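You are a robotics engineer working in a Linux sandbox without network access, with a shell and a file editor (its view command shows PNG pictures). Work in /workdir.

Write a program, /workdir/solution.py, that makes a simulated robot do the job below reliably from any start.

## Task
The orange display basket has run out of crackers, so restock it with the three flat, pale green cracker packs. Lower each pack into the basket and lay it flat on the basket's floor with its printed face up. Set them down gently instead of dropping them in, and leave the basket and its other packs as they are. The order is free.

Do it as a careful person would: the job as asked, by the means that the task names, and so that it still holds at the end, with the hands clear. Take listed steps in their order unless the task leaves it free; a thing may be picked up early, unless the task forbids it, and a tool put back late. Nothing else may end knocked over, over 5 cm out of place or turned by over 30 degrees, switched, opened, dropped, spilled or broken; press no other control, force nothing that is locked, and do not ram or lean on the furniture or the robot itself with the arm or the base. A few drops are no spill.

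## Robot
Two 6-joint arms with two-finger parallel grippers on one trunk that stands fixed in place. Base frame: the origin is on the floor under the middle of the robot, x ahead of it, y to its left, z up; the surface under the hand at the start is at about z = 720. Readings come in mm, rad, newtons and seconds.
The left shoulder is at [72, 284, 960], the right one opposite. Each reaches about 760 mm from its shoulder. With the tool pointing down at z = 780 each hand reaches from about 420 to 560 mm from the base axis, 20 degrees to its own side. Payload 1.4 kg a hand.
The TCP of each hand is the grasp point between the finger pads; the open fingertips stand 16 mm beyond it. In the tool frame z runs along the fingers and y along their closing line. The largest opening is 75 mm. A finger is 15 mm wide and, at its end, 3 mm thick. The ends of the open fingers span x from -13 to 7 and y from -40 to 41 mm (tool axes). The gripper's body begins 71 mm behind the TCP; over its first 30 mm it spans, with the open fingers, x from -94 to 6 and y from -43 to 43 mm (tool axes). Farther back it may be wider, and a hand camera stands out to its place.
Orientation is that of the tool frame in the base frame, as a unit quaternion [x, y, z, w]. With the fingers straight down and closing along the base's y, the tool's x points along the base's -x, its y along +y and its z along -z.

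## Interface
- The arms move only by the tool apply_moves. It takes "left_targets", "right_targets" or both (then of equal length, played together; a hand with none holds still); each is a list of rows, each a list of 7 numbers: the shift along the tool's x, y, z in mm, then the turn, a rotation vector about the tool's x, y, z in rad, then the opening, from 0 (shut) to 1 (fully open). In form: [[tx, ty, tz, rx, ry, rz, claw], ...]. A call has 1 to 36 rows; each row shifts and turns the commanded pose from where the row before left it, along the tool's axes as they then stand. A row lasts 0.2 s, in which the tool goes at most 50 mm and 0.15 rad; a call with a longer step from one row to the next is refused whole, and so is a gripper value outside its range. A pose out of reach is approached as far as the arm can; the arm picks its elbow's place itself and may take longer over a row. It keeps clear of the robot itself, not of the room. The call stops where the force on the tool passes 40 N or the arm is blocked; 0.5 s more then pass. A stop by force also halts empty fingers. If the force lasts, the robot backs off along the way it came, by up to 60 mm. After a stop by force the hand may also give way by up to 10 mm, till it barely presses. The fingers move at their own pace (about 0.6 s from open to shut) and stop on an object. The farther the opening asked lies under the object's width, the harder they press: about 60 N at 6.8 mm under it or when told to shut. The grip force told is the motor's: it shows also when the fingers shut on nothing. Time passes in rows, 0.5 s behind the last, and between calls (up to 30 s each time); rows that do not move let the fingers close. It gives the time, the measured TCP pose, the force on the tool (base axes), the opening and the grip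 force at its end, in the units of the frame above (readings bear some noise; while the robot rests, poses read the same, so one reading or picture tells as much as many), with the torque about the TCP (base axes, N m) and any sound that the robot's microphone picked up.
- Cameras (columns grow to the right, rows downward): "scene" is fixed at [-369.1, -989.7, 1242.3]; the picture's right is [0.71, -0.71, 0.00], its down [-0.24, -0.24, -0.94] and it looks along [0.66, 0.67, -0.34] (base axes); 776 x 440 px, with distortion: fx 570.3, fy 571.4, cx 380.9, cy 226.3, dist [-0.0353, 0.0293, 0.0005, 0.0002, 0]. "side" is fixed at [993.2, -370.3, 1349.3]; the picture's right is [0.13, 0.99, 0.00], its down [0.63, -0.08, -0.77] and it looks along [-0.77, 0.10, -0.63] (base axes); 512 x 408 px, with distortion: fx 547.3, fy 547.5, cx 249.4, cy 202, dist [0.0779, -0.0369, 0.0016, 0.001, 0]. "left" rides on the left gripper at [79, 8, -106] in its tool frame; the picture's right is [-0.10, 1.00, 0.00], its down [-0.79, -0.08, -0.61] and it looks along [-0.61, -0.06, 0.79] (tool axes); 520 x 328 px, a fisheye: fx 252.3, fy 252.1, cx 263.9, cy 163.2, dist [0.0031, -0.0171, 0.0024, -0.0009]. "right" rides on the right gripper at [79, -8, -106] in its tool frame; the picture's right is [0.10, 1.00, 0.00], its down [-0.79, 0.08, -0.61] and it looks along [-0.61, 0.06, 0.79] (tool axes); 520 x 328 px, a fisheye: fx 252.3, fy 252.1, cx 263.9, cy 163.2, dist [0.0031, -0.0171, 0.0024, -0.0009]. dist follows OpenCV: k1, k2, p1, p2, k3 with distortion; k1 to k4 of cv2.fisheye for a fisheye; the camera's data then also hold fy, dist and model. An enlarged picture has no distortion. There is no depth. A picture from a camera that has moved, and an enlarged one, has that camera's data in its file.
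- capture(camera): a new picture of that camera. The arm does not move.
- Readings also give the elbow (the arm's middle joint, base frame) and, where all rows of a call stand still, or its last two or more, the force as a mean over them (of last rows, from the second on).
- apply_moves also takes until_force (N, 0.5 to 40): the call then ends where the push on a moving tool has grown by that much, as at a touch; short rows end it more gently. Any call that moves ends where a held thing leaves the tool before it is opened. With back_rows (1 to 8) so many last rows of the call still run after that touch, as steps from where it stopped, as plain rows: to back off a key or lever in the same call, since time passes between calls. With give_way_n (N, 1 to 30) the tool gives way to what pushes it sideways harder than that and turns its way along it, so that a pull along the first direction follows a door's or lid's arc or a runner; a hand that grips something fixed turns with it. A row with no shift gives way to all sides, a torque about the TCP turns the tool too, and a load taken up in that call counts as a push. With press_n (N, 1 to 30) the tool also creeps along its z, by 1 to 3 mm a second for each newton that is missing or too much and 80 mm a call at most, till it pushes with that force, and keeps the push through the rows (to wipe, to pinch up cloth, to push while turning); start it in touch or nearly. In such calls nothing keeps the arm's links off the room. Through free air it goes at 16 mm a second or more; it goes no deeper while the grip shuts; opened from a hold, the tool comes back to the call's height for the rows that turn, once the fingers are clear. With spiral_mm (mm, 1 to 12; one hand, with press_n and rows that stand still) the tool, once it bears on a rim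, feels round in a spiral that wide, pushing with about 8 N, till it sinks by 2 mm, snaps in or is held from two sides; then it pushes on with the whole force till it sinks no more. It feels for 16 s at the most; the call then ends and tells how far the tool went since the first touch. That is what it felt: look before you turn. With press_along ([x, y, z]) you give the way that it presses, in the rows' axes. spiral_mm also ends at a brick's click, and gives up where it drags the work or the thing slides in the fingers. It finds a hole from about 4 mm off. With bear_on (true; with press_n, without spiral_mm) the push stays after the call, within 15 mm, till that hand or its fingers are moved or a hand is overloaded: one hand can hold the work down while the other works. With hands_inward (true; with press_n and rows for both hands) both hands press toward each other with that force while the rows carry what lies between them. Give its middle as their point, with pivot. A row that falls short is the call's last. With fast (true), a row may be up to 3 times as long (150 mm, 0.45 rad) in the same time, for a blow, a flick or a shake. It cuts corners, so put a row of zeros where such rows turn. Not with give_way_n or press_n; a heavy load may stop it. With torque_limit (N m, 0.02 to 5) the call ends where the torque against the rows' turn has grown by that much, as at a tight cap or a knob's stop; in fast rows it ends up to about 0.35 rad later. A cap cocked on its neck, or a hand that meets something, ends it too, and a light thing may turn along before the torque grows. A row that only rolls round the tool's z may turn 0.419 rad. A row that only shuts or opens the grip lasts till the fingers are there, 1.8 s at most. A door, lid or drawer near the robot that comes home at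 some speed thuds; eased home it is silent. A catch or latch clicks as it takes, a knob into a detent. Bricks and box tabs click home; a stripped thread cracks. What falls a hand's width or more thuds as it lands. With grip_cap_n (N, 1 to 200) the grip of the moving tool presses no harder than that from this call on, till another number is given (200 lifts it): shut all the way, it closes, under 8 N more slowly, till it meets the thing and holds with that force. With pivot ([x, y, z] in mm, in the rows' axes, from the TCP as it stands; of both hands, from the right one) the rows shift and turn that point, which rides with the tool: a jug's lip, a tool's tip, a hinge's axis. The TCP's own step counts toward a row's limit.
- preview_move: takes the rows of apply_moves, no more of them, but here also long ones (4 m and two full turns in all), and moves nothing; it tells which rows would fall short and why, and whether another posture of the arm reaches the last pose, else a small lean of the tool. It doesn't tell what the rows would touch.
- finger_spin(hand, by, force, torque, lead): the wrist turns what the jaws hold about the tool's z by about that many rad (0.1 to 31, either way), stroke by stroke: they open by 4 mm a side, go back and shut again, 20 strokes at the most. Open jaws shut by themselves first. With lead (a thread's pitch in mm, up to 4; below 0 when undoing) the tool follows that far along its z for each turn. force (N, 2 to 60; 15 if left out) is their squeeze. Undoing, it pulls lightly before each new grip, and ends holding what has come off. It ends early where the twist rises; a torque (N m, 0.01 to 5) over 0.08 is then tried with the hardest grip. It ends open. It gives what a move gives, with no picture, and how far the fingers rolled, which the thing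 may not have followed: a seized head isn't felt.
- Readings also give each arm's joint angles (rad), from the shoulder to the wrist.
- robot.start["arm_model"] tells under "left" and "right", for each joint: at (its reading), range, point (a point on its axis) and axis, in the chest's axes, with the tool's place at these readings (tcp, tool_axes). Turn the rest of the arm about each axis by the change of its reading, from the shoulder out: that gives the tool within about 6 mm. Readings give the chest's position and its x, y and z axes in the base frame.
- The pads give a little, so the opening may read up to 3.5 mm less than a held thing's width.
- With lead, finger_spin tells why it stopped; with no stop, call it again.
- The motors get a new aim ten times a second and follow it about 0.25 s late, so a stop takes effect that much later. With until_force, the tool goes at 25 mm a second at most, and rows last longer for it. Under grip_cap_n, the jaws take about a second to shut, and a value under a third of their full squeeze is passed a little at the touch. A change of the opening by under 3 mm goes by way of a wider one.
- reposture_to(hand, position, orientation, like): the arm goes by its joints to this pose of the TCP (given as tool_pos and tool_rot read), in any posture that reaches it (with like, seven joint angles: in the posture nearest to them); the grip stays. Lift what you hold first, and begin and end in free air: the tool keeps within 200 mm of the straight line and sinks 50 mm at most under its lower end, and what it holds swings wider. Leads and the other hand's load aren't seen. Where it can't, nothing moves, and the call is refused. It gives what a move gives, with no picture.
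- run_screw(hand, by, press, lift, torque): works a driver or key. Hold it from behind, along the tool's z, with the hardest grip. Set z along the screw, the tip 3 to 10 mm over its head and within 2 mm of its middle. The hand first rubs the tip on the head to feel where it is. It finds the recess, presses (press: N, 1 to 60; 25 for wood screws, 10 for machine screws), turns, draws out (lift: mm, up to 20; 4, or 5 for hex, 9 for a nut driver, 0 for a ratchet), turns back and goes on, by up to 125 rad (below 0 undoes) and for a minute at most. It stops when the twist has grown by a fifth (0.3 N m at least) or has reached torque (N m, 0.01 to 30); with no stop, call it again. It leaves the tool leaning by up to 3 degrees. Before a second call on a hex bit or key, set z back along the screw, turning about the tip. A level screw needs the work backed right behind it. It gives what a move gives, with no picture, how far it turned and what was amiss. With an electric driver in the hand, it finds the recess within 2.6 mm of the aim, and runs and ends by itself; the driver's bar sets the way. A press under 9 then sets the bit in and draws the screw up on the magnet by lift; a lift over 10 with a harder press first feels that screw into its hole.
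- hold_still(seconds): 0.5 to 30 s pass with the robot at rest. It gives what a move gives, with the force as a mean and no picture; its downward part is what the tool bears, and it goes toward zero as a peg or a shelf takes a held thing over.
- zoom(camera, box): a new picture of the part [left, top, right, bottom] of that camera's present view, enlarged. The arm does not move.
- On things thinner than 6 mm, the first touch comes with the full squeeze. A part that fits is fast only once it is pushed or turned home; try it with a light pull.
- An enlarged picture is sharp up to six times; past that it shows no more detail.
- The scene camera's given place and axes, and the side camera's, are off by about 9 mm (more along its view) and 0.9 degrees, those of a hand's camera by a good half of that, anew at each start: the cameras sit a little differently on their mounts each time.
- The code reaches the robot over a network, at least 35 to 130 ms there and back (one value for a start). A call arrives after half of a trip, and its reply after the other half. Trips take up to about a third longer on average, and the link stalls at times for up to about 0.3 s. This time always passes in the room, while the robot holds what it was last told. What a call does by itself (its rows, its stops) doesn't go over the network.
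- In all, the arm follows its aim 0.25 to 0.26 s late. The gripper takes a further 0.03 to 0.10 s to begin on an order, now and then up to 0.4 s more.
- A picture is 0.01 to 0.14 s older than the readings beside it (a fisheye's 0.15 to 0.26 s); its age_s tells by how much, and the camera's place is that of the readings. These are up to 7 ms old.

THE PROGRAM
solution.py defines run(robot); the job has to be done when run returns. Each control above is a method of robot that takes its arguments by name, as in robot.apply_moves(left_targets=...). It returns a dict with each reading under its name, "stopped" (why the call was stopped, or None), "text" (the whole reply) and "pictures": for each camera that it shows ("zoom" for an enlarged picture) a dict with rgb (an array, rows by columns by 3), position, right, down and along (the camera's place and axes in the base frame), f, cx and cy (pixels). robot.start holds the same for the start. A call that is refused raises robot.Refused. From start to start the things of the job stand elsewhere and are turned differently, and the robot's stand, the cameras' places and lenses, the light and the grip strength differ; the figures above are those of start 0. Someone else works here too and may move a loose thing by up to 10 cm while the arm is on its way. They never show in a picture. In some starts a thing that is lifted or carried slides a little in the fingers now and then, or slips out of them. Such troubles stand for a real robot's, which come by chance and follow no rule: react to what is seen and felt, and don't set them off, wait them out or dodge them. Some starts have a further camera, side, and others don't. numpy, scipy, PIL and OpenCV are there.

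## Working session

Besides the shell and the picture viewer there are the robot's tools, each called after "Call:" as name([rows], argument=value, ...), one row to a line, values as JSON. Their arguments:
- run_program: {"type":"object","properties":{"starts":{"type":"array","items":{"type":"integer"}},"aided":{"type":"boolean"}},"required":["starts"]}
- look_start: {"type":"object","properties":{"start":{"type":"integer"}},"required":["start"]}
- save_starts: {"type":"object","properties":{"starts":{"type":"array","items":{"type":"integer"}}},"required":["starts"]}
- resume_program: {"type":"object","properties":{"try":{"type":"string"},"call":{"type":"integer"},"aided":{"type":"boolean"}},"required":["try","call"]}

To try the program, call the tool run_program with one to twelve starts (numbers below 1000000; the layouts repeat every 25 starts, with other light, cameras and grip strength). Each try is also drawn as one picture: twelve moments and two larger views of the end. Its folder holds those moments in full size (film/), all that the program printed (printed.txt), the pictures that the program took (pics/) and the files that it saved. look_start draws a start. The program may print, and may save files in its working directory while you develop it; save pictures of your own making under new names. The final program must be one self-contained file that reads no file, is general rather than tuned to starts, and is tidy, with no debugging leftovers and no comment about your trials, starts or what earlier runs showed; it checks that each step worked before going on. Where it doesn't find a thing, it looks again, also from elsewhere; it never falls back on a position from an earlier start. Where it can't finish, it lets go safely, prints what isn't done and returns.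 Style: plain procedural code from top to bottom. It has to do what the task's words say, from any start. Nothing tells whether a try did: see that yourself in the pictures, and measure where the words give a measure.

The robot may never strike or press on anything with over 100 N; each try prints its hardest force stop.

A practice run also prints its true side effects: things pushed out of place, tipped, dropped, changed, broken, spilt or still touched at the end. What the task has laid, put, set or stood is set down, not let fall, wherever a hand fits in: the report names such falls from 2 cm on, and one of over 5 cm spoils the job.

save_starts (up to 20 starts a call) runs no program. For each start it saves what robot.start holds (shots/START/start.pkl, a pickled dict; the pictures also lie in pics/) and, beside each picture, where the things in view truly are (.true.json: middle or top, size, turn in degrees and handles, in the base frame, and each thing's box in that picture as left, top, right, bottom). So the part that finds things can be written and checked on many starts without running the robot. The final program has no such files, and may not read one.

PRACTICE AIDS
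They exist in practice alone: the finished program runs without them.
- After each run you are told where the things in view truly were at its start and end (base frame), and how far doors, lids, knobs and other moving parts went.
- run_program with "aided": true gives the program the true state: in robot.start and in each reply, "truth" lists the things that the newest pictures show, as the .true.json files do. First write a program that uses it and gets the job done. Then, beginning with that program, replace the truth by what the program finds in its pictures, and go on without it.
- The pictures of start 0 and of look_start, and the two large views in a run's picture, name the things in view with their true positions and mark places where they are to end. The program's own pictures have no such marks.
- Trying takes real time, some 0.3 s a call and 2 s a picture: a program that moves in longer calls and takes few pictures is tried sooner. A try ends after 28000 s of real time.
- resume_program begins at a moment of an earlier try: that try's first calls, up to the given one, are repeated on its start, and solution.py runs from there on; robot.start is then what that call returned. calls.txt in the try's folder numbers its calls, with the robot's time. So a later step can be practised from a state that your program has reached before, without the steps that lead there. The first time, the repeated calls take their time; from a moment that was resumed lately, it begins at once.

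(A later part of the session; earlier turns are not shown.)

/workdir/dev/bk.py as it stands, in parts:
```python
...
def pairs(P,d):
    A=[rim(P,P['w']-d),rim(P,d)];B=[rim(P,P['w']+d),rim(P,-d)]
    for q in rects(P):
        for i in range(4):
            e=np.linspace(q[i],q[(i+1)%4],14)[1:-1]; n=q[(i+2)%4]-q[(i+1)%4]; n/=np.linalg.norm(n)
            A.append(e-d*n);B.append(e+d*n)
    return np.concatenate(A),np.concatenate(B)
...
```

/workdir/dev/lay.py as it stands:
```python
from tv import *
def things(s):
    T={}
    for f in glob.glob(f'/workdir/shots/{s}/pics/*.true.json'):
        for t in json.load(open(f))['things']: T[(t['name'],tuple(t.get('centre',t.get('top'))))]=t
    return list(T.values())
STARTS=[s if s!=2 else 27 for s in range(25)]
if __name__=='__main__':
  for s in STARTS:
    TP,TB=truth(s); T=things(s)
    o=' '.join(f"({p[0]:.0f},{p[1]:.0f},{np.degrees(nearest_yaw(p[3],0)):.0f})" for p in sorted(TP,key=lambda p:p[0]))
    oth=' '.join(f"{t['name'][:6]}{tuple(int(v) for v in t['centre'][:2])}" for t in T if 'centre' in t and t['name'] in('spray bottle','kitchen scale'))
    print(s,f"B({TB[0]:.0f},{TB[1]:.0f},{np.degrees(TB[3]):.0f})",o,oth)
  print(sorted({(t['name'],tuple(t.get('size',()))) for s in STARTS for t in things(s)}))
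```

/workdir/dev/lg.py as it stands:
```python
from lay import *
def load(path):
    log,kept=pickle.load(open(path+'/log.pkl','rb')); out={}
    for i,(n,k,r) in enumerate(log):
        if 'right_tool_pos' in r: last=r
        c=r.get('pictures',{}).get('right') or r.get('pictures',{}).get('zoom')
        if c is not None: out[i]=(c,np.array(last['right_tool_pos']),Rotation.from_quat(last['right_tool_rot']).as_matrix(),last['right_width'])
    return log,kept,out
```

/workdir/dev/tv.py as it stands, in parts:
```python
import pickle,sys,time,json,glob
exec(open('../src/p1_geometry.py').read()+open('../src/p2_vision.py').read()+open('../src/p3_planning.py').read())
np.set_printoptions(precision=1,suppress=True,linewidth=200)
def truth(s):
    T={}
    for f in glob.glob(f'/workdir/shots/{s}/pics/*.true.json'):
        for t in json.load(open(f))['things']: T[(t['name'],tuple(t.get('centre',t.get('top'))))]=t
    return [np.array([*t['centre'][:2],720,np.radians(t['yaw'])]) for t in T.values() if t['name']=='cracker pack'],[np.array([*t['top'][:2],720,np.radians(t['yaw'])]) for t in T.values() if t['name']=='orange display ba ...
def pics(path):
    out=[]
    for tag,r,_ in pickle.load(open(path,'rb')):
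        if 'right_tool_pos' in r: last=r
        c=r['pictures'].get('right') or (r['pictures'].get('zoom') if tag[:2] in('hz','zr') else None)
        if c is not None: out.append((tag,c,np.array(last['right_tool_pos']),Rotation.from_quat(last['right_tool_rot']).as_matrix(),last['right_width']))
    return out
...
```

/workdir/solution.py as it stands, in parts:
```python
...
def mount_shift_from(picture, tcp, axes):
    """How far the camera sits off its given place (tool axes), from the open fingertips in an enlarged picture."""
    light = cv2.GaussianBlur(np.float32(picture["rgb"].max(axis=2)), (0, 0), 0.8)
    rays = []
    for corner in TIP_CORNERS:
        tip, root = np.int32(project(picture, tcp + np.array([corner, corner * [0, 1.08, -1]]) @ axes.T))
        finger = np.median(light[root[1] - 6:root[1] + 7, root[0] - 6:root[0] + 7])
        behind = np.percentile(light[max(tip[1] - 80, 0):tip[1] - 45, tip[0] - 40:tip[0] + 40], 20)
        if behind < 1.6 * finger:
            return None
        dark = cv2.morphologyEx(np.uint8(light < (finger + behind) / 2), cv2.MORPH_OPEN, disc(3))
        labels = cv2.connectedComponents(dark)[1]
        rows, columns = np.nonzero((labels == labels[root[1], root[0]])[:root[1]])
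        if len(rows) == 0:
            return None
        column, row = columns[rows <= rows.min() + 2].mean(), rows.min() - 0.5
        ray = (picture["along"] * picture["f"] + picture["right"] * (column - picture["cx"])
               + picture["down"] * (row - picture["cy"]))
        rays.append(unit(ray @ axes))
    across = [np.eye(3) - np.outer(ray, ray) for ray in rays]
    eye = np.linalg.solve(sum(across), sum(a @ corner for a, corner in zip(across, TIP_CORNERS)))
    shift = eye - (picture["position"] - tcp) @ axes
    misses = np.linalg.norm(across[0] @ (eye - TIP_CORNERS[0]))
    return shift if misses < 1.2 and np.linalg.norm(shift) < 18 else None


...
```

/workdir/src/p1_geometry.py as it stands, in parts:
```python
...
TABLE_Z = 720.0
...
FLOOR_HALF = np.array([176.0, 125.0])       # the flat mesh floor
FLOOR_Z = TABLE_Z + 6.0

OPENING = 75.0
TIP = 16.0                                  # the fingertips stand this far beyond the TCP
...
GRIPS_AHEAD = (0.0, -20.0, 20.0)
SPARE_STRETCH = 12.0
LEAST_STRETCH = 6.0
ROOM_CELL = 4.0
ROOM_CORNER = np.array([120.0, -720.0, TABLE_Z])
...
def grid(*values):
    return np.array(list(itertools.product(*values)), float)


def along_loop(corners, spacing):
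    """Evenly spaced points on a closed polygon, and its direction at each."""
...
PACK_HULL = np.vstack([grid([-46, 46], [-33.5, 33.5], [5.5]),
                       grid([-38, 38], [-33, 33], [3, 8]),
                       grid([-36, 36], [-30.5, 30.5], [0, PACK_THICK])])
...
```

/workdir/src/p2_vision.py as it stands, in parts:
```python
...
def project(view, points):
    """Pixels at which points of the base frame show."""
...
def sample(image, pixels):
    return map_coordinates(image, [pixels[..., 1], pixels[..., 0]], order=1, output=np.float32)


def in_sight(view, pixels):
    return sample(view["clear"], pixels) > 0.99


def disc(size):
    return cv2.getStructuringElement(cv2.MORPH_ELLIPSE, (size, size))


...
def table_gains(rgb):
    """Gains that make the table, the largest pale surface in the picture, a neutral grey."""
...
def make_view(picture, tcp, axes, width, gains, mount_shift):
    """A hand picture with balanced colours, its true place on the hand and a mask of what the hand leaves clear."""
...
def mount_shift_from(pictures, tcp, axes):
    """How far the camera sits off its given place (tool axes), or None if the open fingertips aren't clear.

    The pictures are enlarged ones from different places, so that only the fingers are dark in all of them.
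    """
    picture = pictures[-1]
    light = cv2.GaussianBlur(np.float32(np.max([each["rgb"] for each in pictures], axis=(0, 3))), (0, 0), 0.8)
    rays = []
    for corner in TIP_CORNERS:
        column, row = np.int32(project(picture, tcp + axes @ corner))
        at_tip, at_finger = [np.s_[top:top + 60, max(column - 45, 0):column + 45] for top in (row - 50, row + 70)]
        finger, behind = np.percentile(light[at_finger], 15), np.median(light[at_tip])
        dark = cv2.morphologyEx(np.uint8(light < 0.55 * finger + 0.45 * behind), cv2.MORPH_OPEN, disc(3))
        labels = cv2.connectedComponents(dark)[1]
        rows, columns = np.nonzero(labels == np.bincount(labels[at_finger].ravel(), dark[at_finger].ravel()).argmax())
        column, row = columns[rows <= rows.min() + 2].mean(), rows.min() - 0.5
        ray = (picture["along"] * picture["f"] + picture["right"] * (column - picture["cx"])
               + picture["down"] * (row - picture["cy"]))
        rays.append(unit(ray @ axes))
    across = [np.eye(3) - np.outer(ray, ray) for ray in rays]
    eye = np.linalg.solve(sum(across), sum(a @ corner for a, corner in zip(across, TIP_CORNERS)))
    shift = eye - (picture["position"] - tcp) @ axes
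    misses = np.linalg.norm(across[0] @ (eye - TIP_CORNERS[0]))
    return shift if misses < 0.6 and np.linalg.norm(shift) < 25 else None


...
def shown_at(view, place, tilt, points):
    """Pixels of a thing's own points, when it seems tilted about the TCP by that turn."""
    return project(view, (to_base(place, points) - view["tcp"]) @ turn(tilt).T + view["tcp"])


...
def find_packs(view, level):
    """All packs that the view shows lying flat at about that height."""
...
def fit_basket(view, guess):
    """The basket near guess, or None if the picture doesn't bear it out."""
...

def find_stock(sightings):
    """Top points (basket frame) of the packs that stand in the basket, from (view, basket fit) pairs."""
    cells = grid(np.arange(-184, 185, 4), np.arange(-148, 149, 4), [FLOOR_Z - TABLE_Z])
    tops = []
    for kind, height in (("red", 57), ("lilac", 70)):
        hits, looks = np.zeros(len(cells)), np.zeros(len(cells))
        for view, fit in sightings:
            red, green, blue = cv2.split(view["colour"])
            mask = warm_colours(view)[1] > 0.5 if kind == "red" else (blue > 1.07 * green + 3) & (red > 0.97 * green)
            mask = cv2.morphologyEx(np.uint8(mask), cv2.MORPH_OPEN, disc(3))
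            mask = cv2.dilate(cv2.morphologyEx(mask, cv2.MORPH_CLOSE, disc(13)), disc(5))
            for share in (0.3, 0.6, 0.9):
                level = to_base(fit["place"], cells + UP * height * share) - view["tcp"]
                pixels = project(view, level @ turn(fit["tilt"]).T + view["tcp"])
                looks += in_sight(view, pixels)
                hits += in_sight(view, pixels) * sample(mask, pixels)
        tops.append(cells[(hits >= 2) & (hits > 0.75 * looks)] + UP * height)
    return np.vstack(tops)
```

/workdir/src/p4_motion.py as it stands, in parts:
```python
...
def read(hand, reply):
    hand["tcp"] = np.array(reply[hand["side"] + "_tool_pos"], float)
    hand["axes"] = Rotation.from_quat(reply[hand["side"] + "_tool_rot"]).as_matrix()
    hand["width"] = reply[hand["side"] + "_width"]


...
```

View /workdir/dev/a.png

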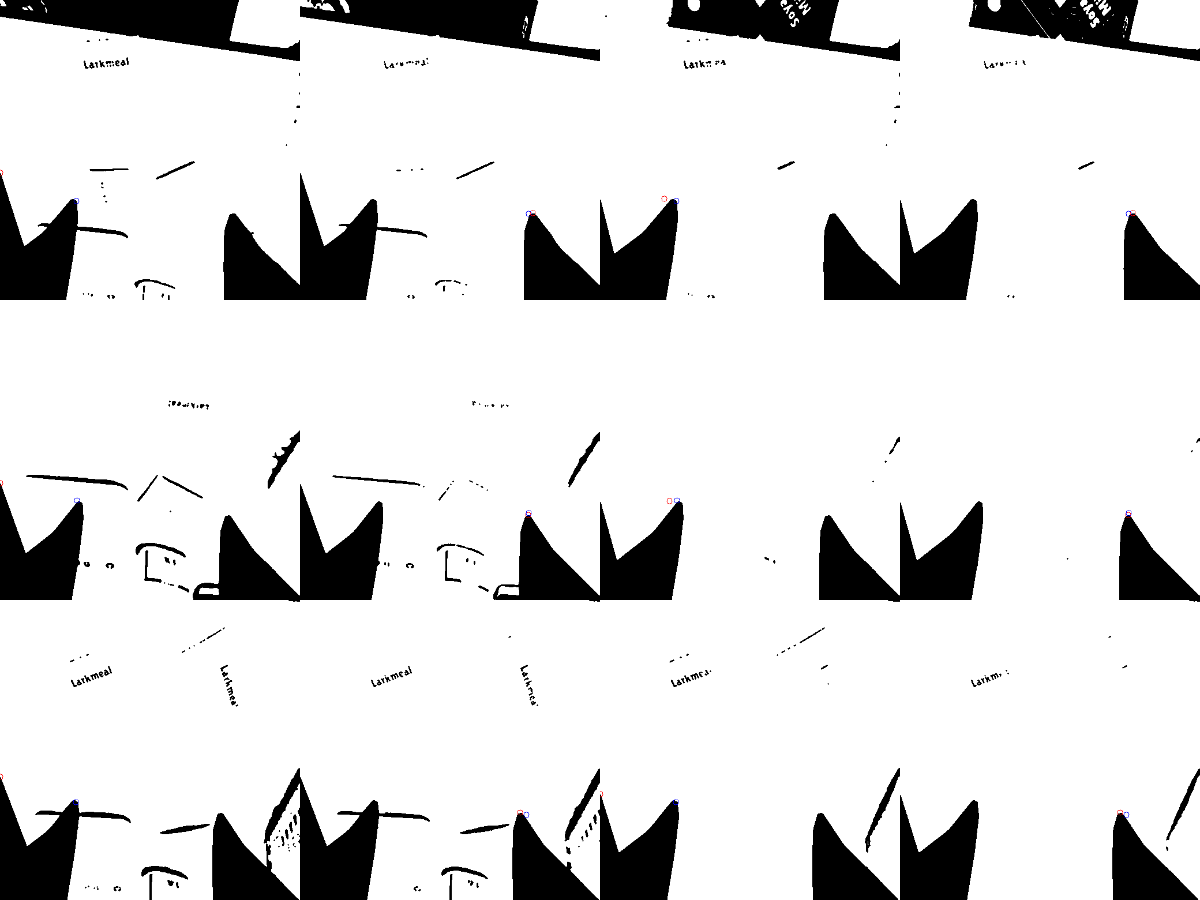

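```bash
cd /workdir && python3 - <<'E'
s=open('src/p2_vision.py').read()
a=s.index('        column, row = np.int32(project(picture, tcp + axes @ corner))'); b=s.index('        ray = (picture["along"]')
s=s[:a]+'''        left, top = np.int32(project(picture, tcp + axes @ corner)) - 50
        window = light[top:top + 150, left:left + 100]
        finger, behind = np.percentile(window[-50:], 15), np.median(window[:50])
        dark = cv2.morphologyEx(np.uint8(window < 0.55 * finger + 0.45 * behind), cv2.MORPH_OPEN, disc(3))
        labels = cv2.connectedComponents(dark)[1]
        rows, columns = np.nonzero(labels == np.bincount(labels[-1], dark[-1]).argmax())
        if rows.min() == 0 or np.ptp(columns[rows <= rows.min() + 8]) > 24:
            return None
        column, row = left + columns[rows <= rows.min() + 2].mean(), top + rows.min() - 0.5
'''+s[b:]
s=s.replace('misses < 0.6 and','misses < 1.2 and')
open('src/p2_vision.py','w').write(s)
E
cd dev; cat > t7.py <<'E'
from lg import *
ims=[]; S={}
for s in (21,13,11,14,3,19):
    log,kept,P=load(f'../runs/006_start{s}'); TP,TB=truth(s)
    Z=[P[i] for t,i,_ in kept if t=='tips']
    sh=mount_shift_from([z[0] for z in Z],*Z[-1][1:3])
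    print(s,sh,[mount_shift_from([z[0]],*z[1:3]) for z in Z])
    gains=[x for t,i,x in kept if t=='cal'][0][0]; row=[]; S[s]=[]
    for t,i,f in kept:
        if t=='basket':
            v=make_view(*P[i],gains,sh); f=fit_basket(v,f['place']); S[s].append((v,f))
            print('   ',(f['place']-TB)[:3],np.degrees(f['tilt'][:2]),round(f['overlap'],2))
            xs,ys=np.meshgrid(np.arange(-190,190),np.arange(150,-150,-1)); px=shown_at(v,f['place'],f['tilt'],np.stack([xs,ys,xs*0+6],-1))
            row.append(cv2.remap(np.uint8(v['colour'])[:,:,::-1]*v['clear'][...,None],np.float32(px),None,cv2.INTER_LINEAR))
    ims.append(np.hstack(row))
cv2.imwrite('a.png',np.vstack(ims)); pickle.dump(S,open('sight.pkl','wb'))
E
python3 t7.py
```

```text
21 [-4.4  0.5  5.9] [array([-3.8,  0.2,  6.4]), array([-4.3,  0.5,  5.7])]
    [-1.2  3.1 -2.2] [-0.6  1.2] 0.73
    [ 2.4 -1.1  2.3] [0.2 1.8] 0.79
    [-0.   6.1  1.3] [-0.9  1.4] 0.77
    [0.5 5.  2.1] [-0.9  1.6] 0.8
13 [ 1.8 -0.2 -2. ] [None, array([ 1.7, -0.3, -1.7])]
    [ 7.5 -0.8  3.7] [-0.7  1.6] 0.67
    [11.  -4.2  0.5] [-0.5  2.1] 0.76
    [-1.5 -1.2  0.1] [ 0.6 -0.7] 0.73
    [7.4 0.4 4.2] [-0.9  1.9] 0.64
11 [-4.6  1.9  5. ] [None, None]
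    [1.8 6.1 4.3] [ 2.5 -2. ] 0.68
    [2.  1.2 2.1] [ 2.9 -2. ] 0.74
    [1.4 5.2 4.8] [ 2.8 -1.8] 0.71
    [ 2.6 -0.7  3.8] [ 3.5 -2. ] 0.71
14 [ 1.8  2.  -4.7] [array([ 1.5,  2.1, -4.5]), array([ 1.8,  2. , -4.8])]
    [ 2.5  2.4 -2. ] [1.9 0.4] 0.64
    [-0.2  1.  -5.4] [ 1.9 -0.3] 0.65
    [-3.1 -1.9 -4.6] [ 2.5 -1.1] 0.59
    [-1.2  0.9 -4. ] [ 1.8 -0.7] 0.61
3 [-5.6 -6.   8.4] [array([-5.9, -6.3,  8.5]), array([-5.6, -6. ,  8.4])]
    [ 9.2 -4.7 -3.8] [ 2.3 -2. ] 0.63
    [11.9  7.8  1.4] [-0.4  0.6] 0.69
    [-0.4  8.4  0.3] [ 0.1 -2.1] 0.74
    [-0.4 -6.6 -5.4] [ 2.9 -2. ] 0.68
19 [-7.7  2.4  2.8] [array([-7.5,  2.3,  2.8]), array([-7.8,  2.4,  3. ])]
    [ 2.  12.1  1.5] [-1.6 -2.2] 0.71
    [6.7 3.4 3.9] [-0.8 -1.4] 0.82
    [ 3.2 10.3  3.1] [-1.5 -1.4] 0.79
    [4.3 8.9 3.4] [-1.2 -1.5] 0.81
```

View /workdir/dev/a.png

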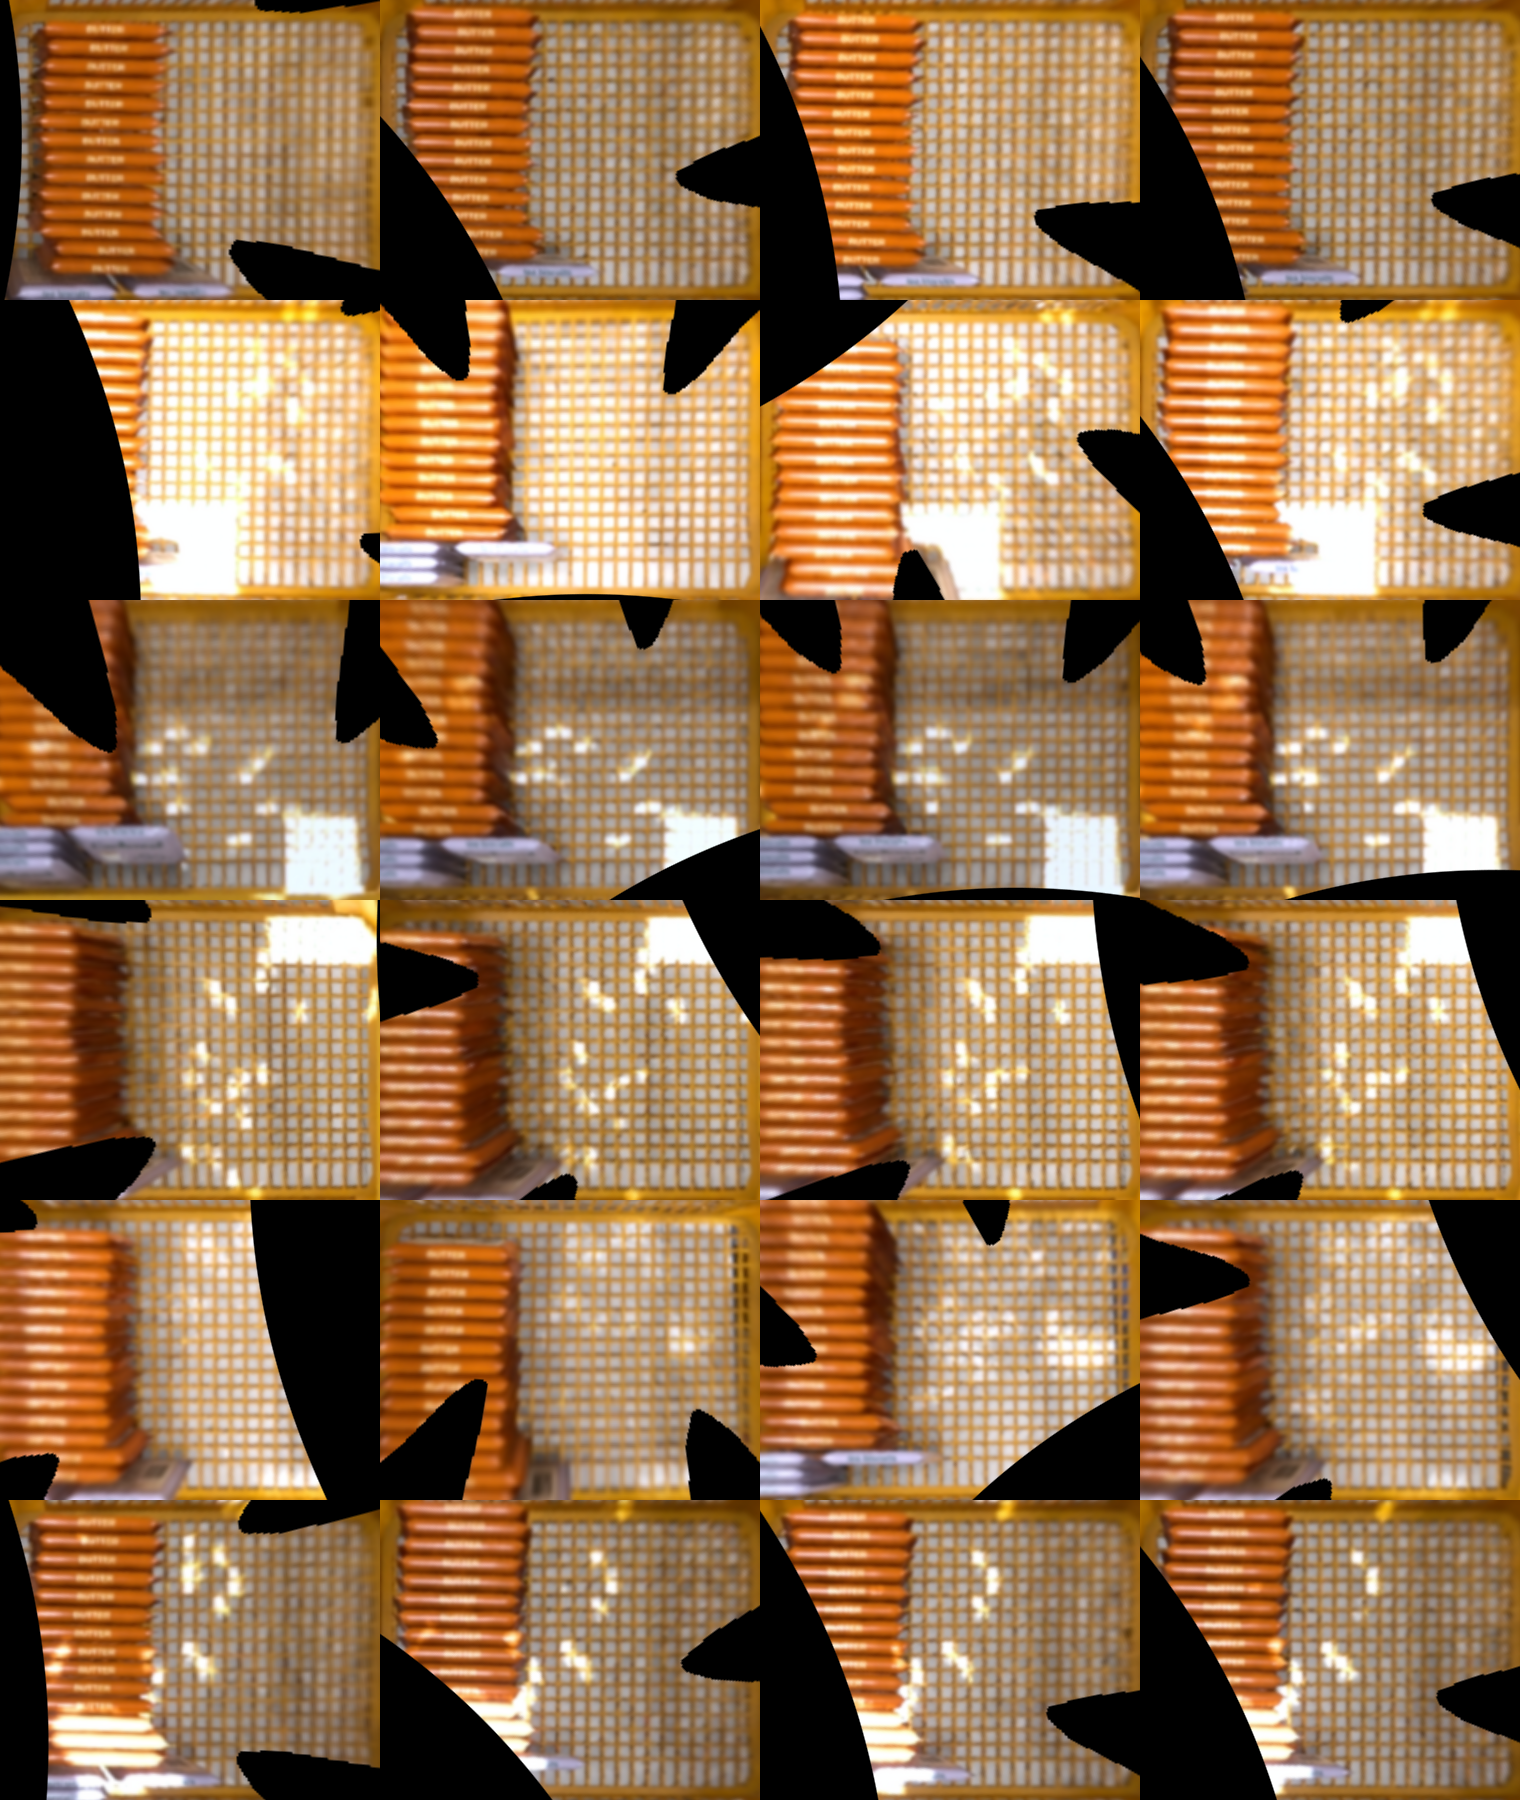

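```bash
cd /workdir && python3 - <<'E'
s=open('src/p2_vision.py').read()
a=s.index('def find_stock')
s=s[:a]+'''def find_stock(sightings):
    """Top points (basket frame) of the red and the lilac packs in the basket, from (view, basket fit) pairs."""
    xs, ys = np.meshgrid(np.arange(-184.0, 185, 2), np.arange(-146.0, 147, 2))
    hits, looks = np.zeros((2, 2, *xs.shape))
    for view, fit in sightings:
        shown = []
        for height in (*STOCK_HEIGHTS, 25):
            pixels = shown_at(view, fit["place"], fit["tilt"], np.stack([xs, ys, np.full_like(xs, height - 3)], axis=-1))
            red, green, blue = [cv2.GaussianBlur(sample(plane, pixels), (0, 0), 1.5) for plane in cv2.split(view["colour"])]
            usable = in_sight(view, pixels) & (sample(view["rgb"].min(axis=2), pixels) < 235)
            is_red = (red - blue > 0.45 * red) & (green - blue < 0.5 * (red - blue))
            shown.append((usable, is_red, (green - blue) / (green + 10)))
        low_usable, low_red, low_yellow = shown[2]
        standing = cv2.morphologyEx(np.uint8(low_red | (low_yellow < 0.1) | ~low_usable), cv2.MORPH_CLOSE, disc(9))
        for kind, on_top in enumerate([shown[0][1], shown[1][2] < 0]):
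            looks[kind] += shown[kind][0]
            hits[kind] += shown[kind][0] * on_top * standing
    tops = []
    for kind, height in enumerate(STOCK_HEIGHTS):
        taken = cv2.morphologyEx(np.uint8(hits[kind] > 0.3 * looks[kind]), cv2.MORPH_OPEN, disc(3))
        taken = cv2.morphologyEx(taken, cv2.MORPH_CLOSE, disc(15)) > 0
        tops.append(np.column_stack([xs[taken], ys[taken], np.full(taken.sum(), height)]))
    return np.vstack(tops)
'''
open('src/p2_vision.py','w').write(s)
s=open('src/p1_geometry.py').read()
s=s.replace('FLOOR_Z = TABLE_Z + 6.0\n','FLOOR_Z = TABLE_Z + 6.0\nSTOCK_HEIGHTS = (61.0, 73.0)                 # tops of the upright red and lilac packs\n').replace('SPARE_STRETCH = 12.0\nLEAST_STRETCH = 6.0\n','')
open('src/p1_geometry.py','w').write(s)
E
cd dev; cat > t8.py <<'E'
from lg import *
def stock_im(st):
    im=np.zeros((300,380,3),np.uint8)
    for x,y,z in st: cv2.circle(im,(int(x)+190,150-int(y)),1,(255,128,255) if z>70 else (0,100,255),-1)
    for r in [(-168,-104,-49,116),(-160,-104,-41,-72),(-94,-117,-2,-105),(-190,-142,-98,-105),(-189,-149,189,149)]: cv2.rectangle(im,(r[0]+190,150-r[1]),(r[2]+190,150-r[3]),(0,255,0))
    return im
if __name__=='__main__':
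    S=pickle.load(open('sight.pkl','rb'))
    cv2.imwrite('a.png',cv2.resize(np.vstack([np.hstack([stock_im(find_stock(x)) for x in [[y] for y in S[s]]+[S[s]]]) for s in S]),None,fx=.7,fy=.7,interpolation=cv2.INTER_AREA))
E
python3 t8.py
```

```text
(no output)
```

View /workdir/dev/a.png

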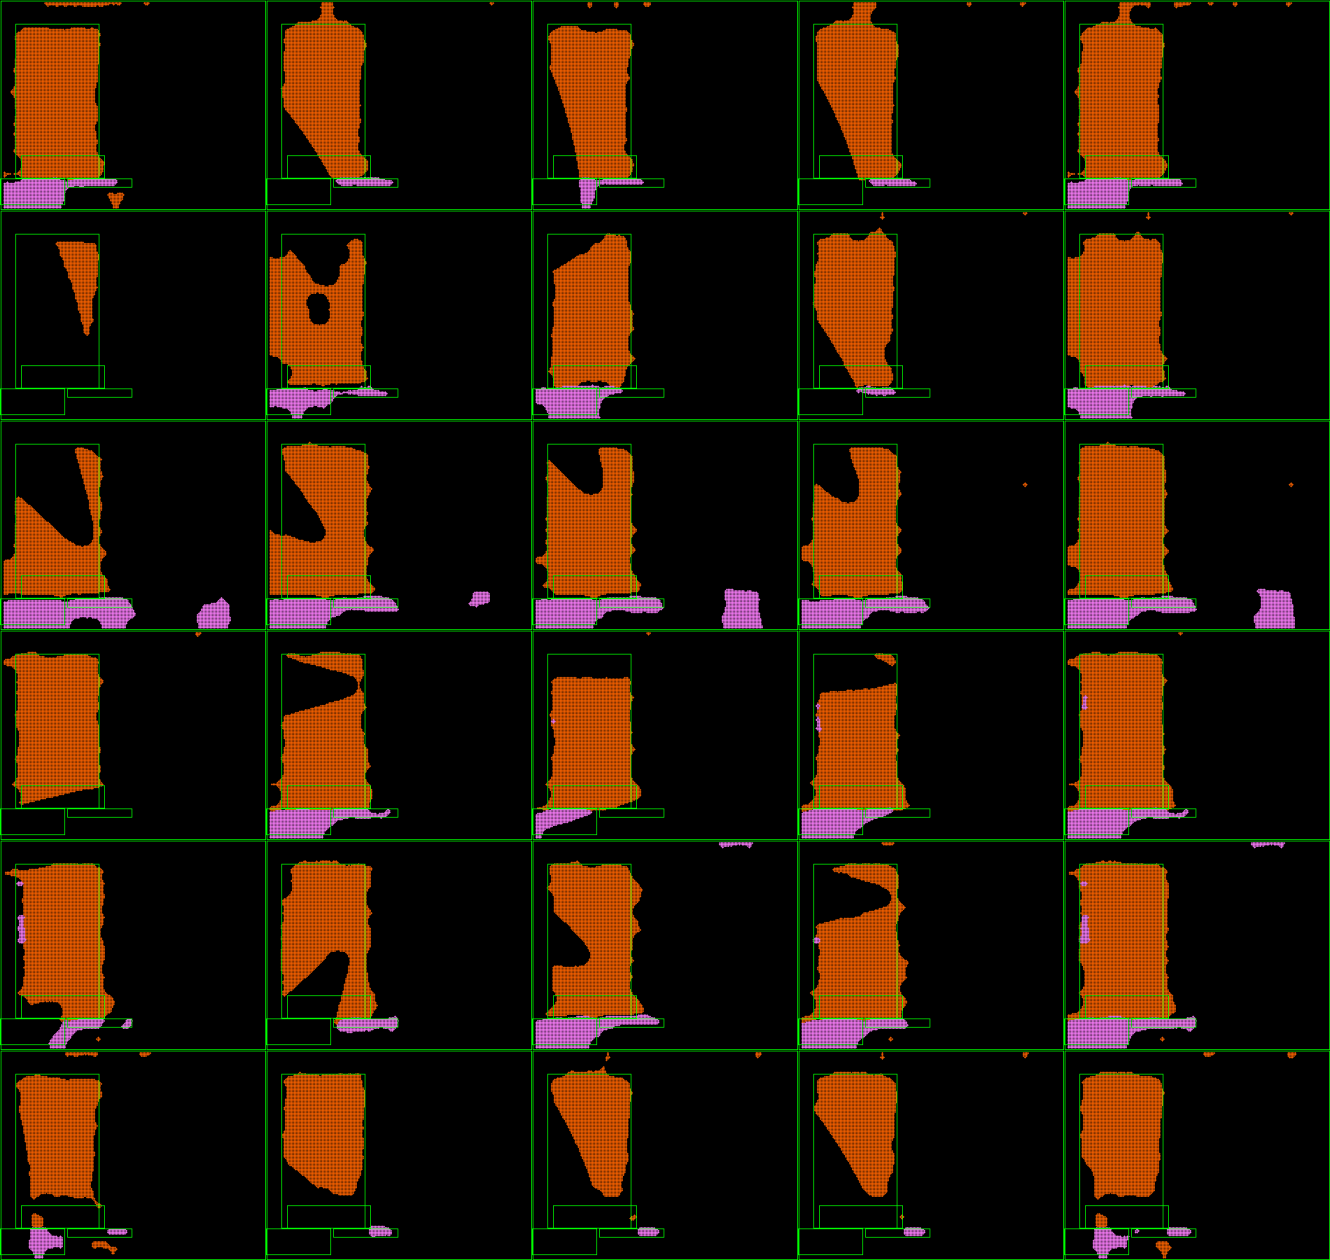

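```bash
cd /workdir && python3 - <<'E'
s=open('src/p2_vision.py').read()
s=s.replace('''        shown = []
        for height in''','''        glare = np.all(view["rgb"] > np.maximum(0.9 * view["rgb"].max(axis=(0, 1)), 190), axis=2)
        shown = []
        for height in''').replace('(sample(view["rgb"].min(axis=2), pixels) < 235)','(sample(np.uint8(glare), pixels) < 0.1)')
a=s.index('    tops = []\n    for kind, height in enumerate(STOCK')
s=s[:a]+'''    red, lilac = [cv2.morphologyEx(np.uint8(hits[kind] > 0.3 * looks[kind]), cv2.MORPH_OPEN, disc(size))
                  for kind, size in enumerate((7, 3))]
    _, labels, blobs, _ = cv2.connectedComponentsWithStats(cv2.dilate(red | lilac, disc(25)))
    large = blobs[labels, cv2.CC_STAT_AREA] > 2500
    lilac = cv2.dilate(lilac * large, np.ones((1, 13), np.uint8))  # their thin sealed ends hardly show
    taken = cv2.morphologyEx(red * large | lilac, cv2.MORPH_CLOSE, np.ones((31, 1), np.uint8)) > 0
    return np.column_stack([xs[taken], ys[taken], np.take(STOCK_HEIGHTS, lilac[taken])])
'''
open('src/p2_vision.py','w').write(s)
E
cd dev; python3 t8.py; python3 - <<'E'
from lg import *
for s in (0,9,13):
    Q=pics(f'../runs/005_start{s}/log.pkl'); gains=table_gains([p for p in Q if p[0]=='survey'][1][1]['rgb'])
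    for q in [p for p in Q if p[0]=='survey'][:2]:
        v=make_view(*q[1:],gains,np.zeros(3))
        for f in find_packs(v,720):
            px=shown_at(v,f['place'],f['tilt'],grid(np.arange(-40,41,4),np.arange(-28,29,4),[10]))
            c=np.array([np.median(sample(v['colour'][...,k],px)) for k in range(3)])
            px=shown_at(v,f['place'],f['tilt'],along_loop(PACK_HULL[[0,1,3,2]]*1.4,5)[0])
            print(s,f['place'][:2],c,np.median(sample(v['colour'][...,1],px)))
E
```

```text
0 [ 553.6 -392.1] [196.2 218.3 216. ] 178.17307
0 [ 432.7 -482.1] [165.9 190.  172.4] 190.56488
0 [ 341.9 -406. ] [165.9 190.7 169.7] 165.13597
0 [ 877.5 -300.8] [67.8 99.1 78.4] 196.01604
0 [ 556.4 -382.8] [161.  183.9 171.5] 165.22586
0 [ 433.7 -474.3] [163.  189.2 167.8] 184.5923
9 [ 537.9 -478. ] [181.7 205.4 193. ] 198.25458
9 [ 550.3 -371.8] [193.2 214.9 208.4] 191.48804
9 [ 389.  -433.2] [167.4 193.8 173.1] 191.31113
9 [ 545.8 -483.4] [172.5 200.  179.5] 199.0067
9 [ 554.8 -374.2] [181.4 205.6 192.7] 190.18292
13 [ 634.6 -395.5] [220.9 247.  230. ] 237.93497
13 [ 449.5 -373. ] [239.6 255.  249.6] 255.0
13 [ 346.4 -428. ] [244.8 255.  253.3] 255.0
13 [ 643.5 -394. ] [226.9 252.6 236.1] 241.14706
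```

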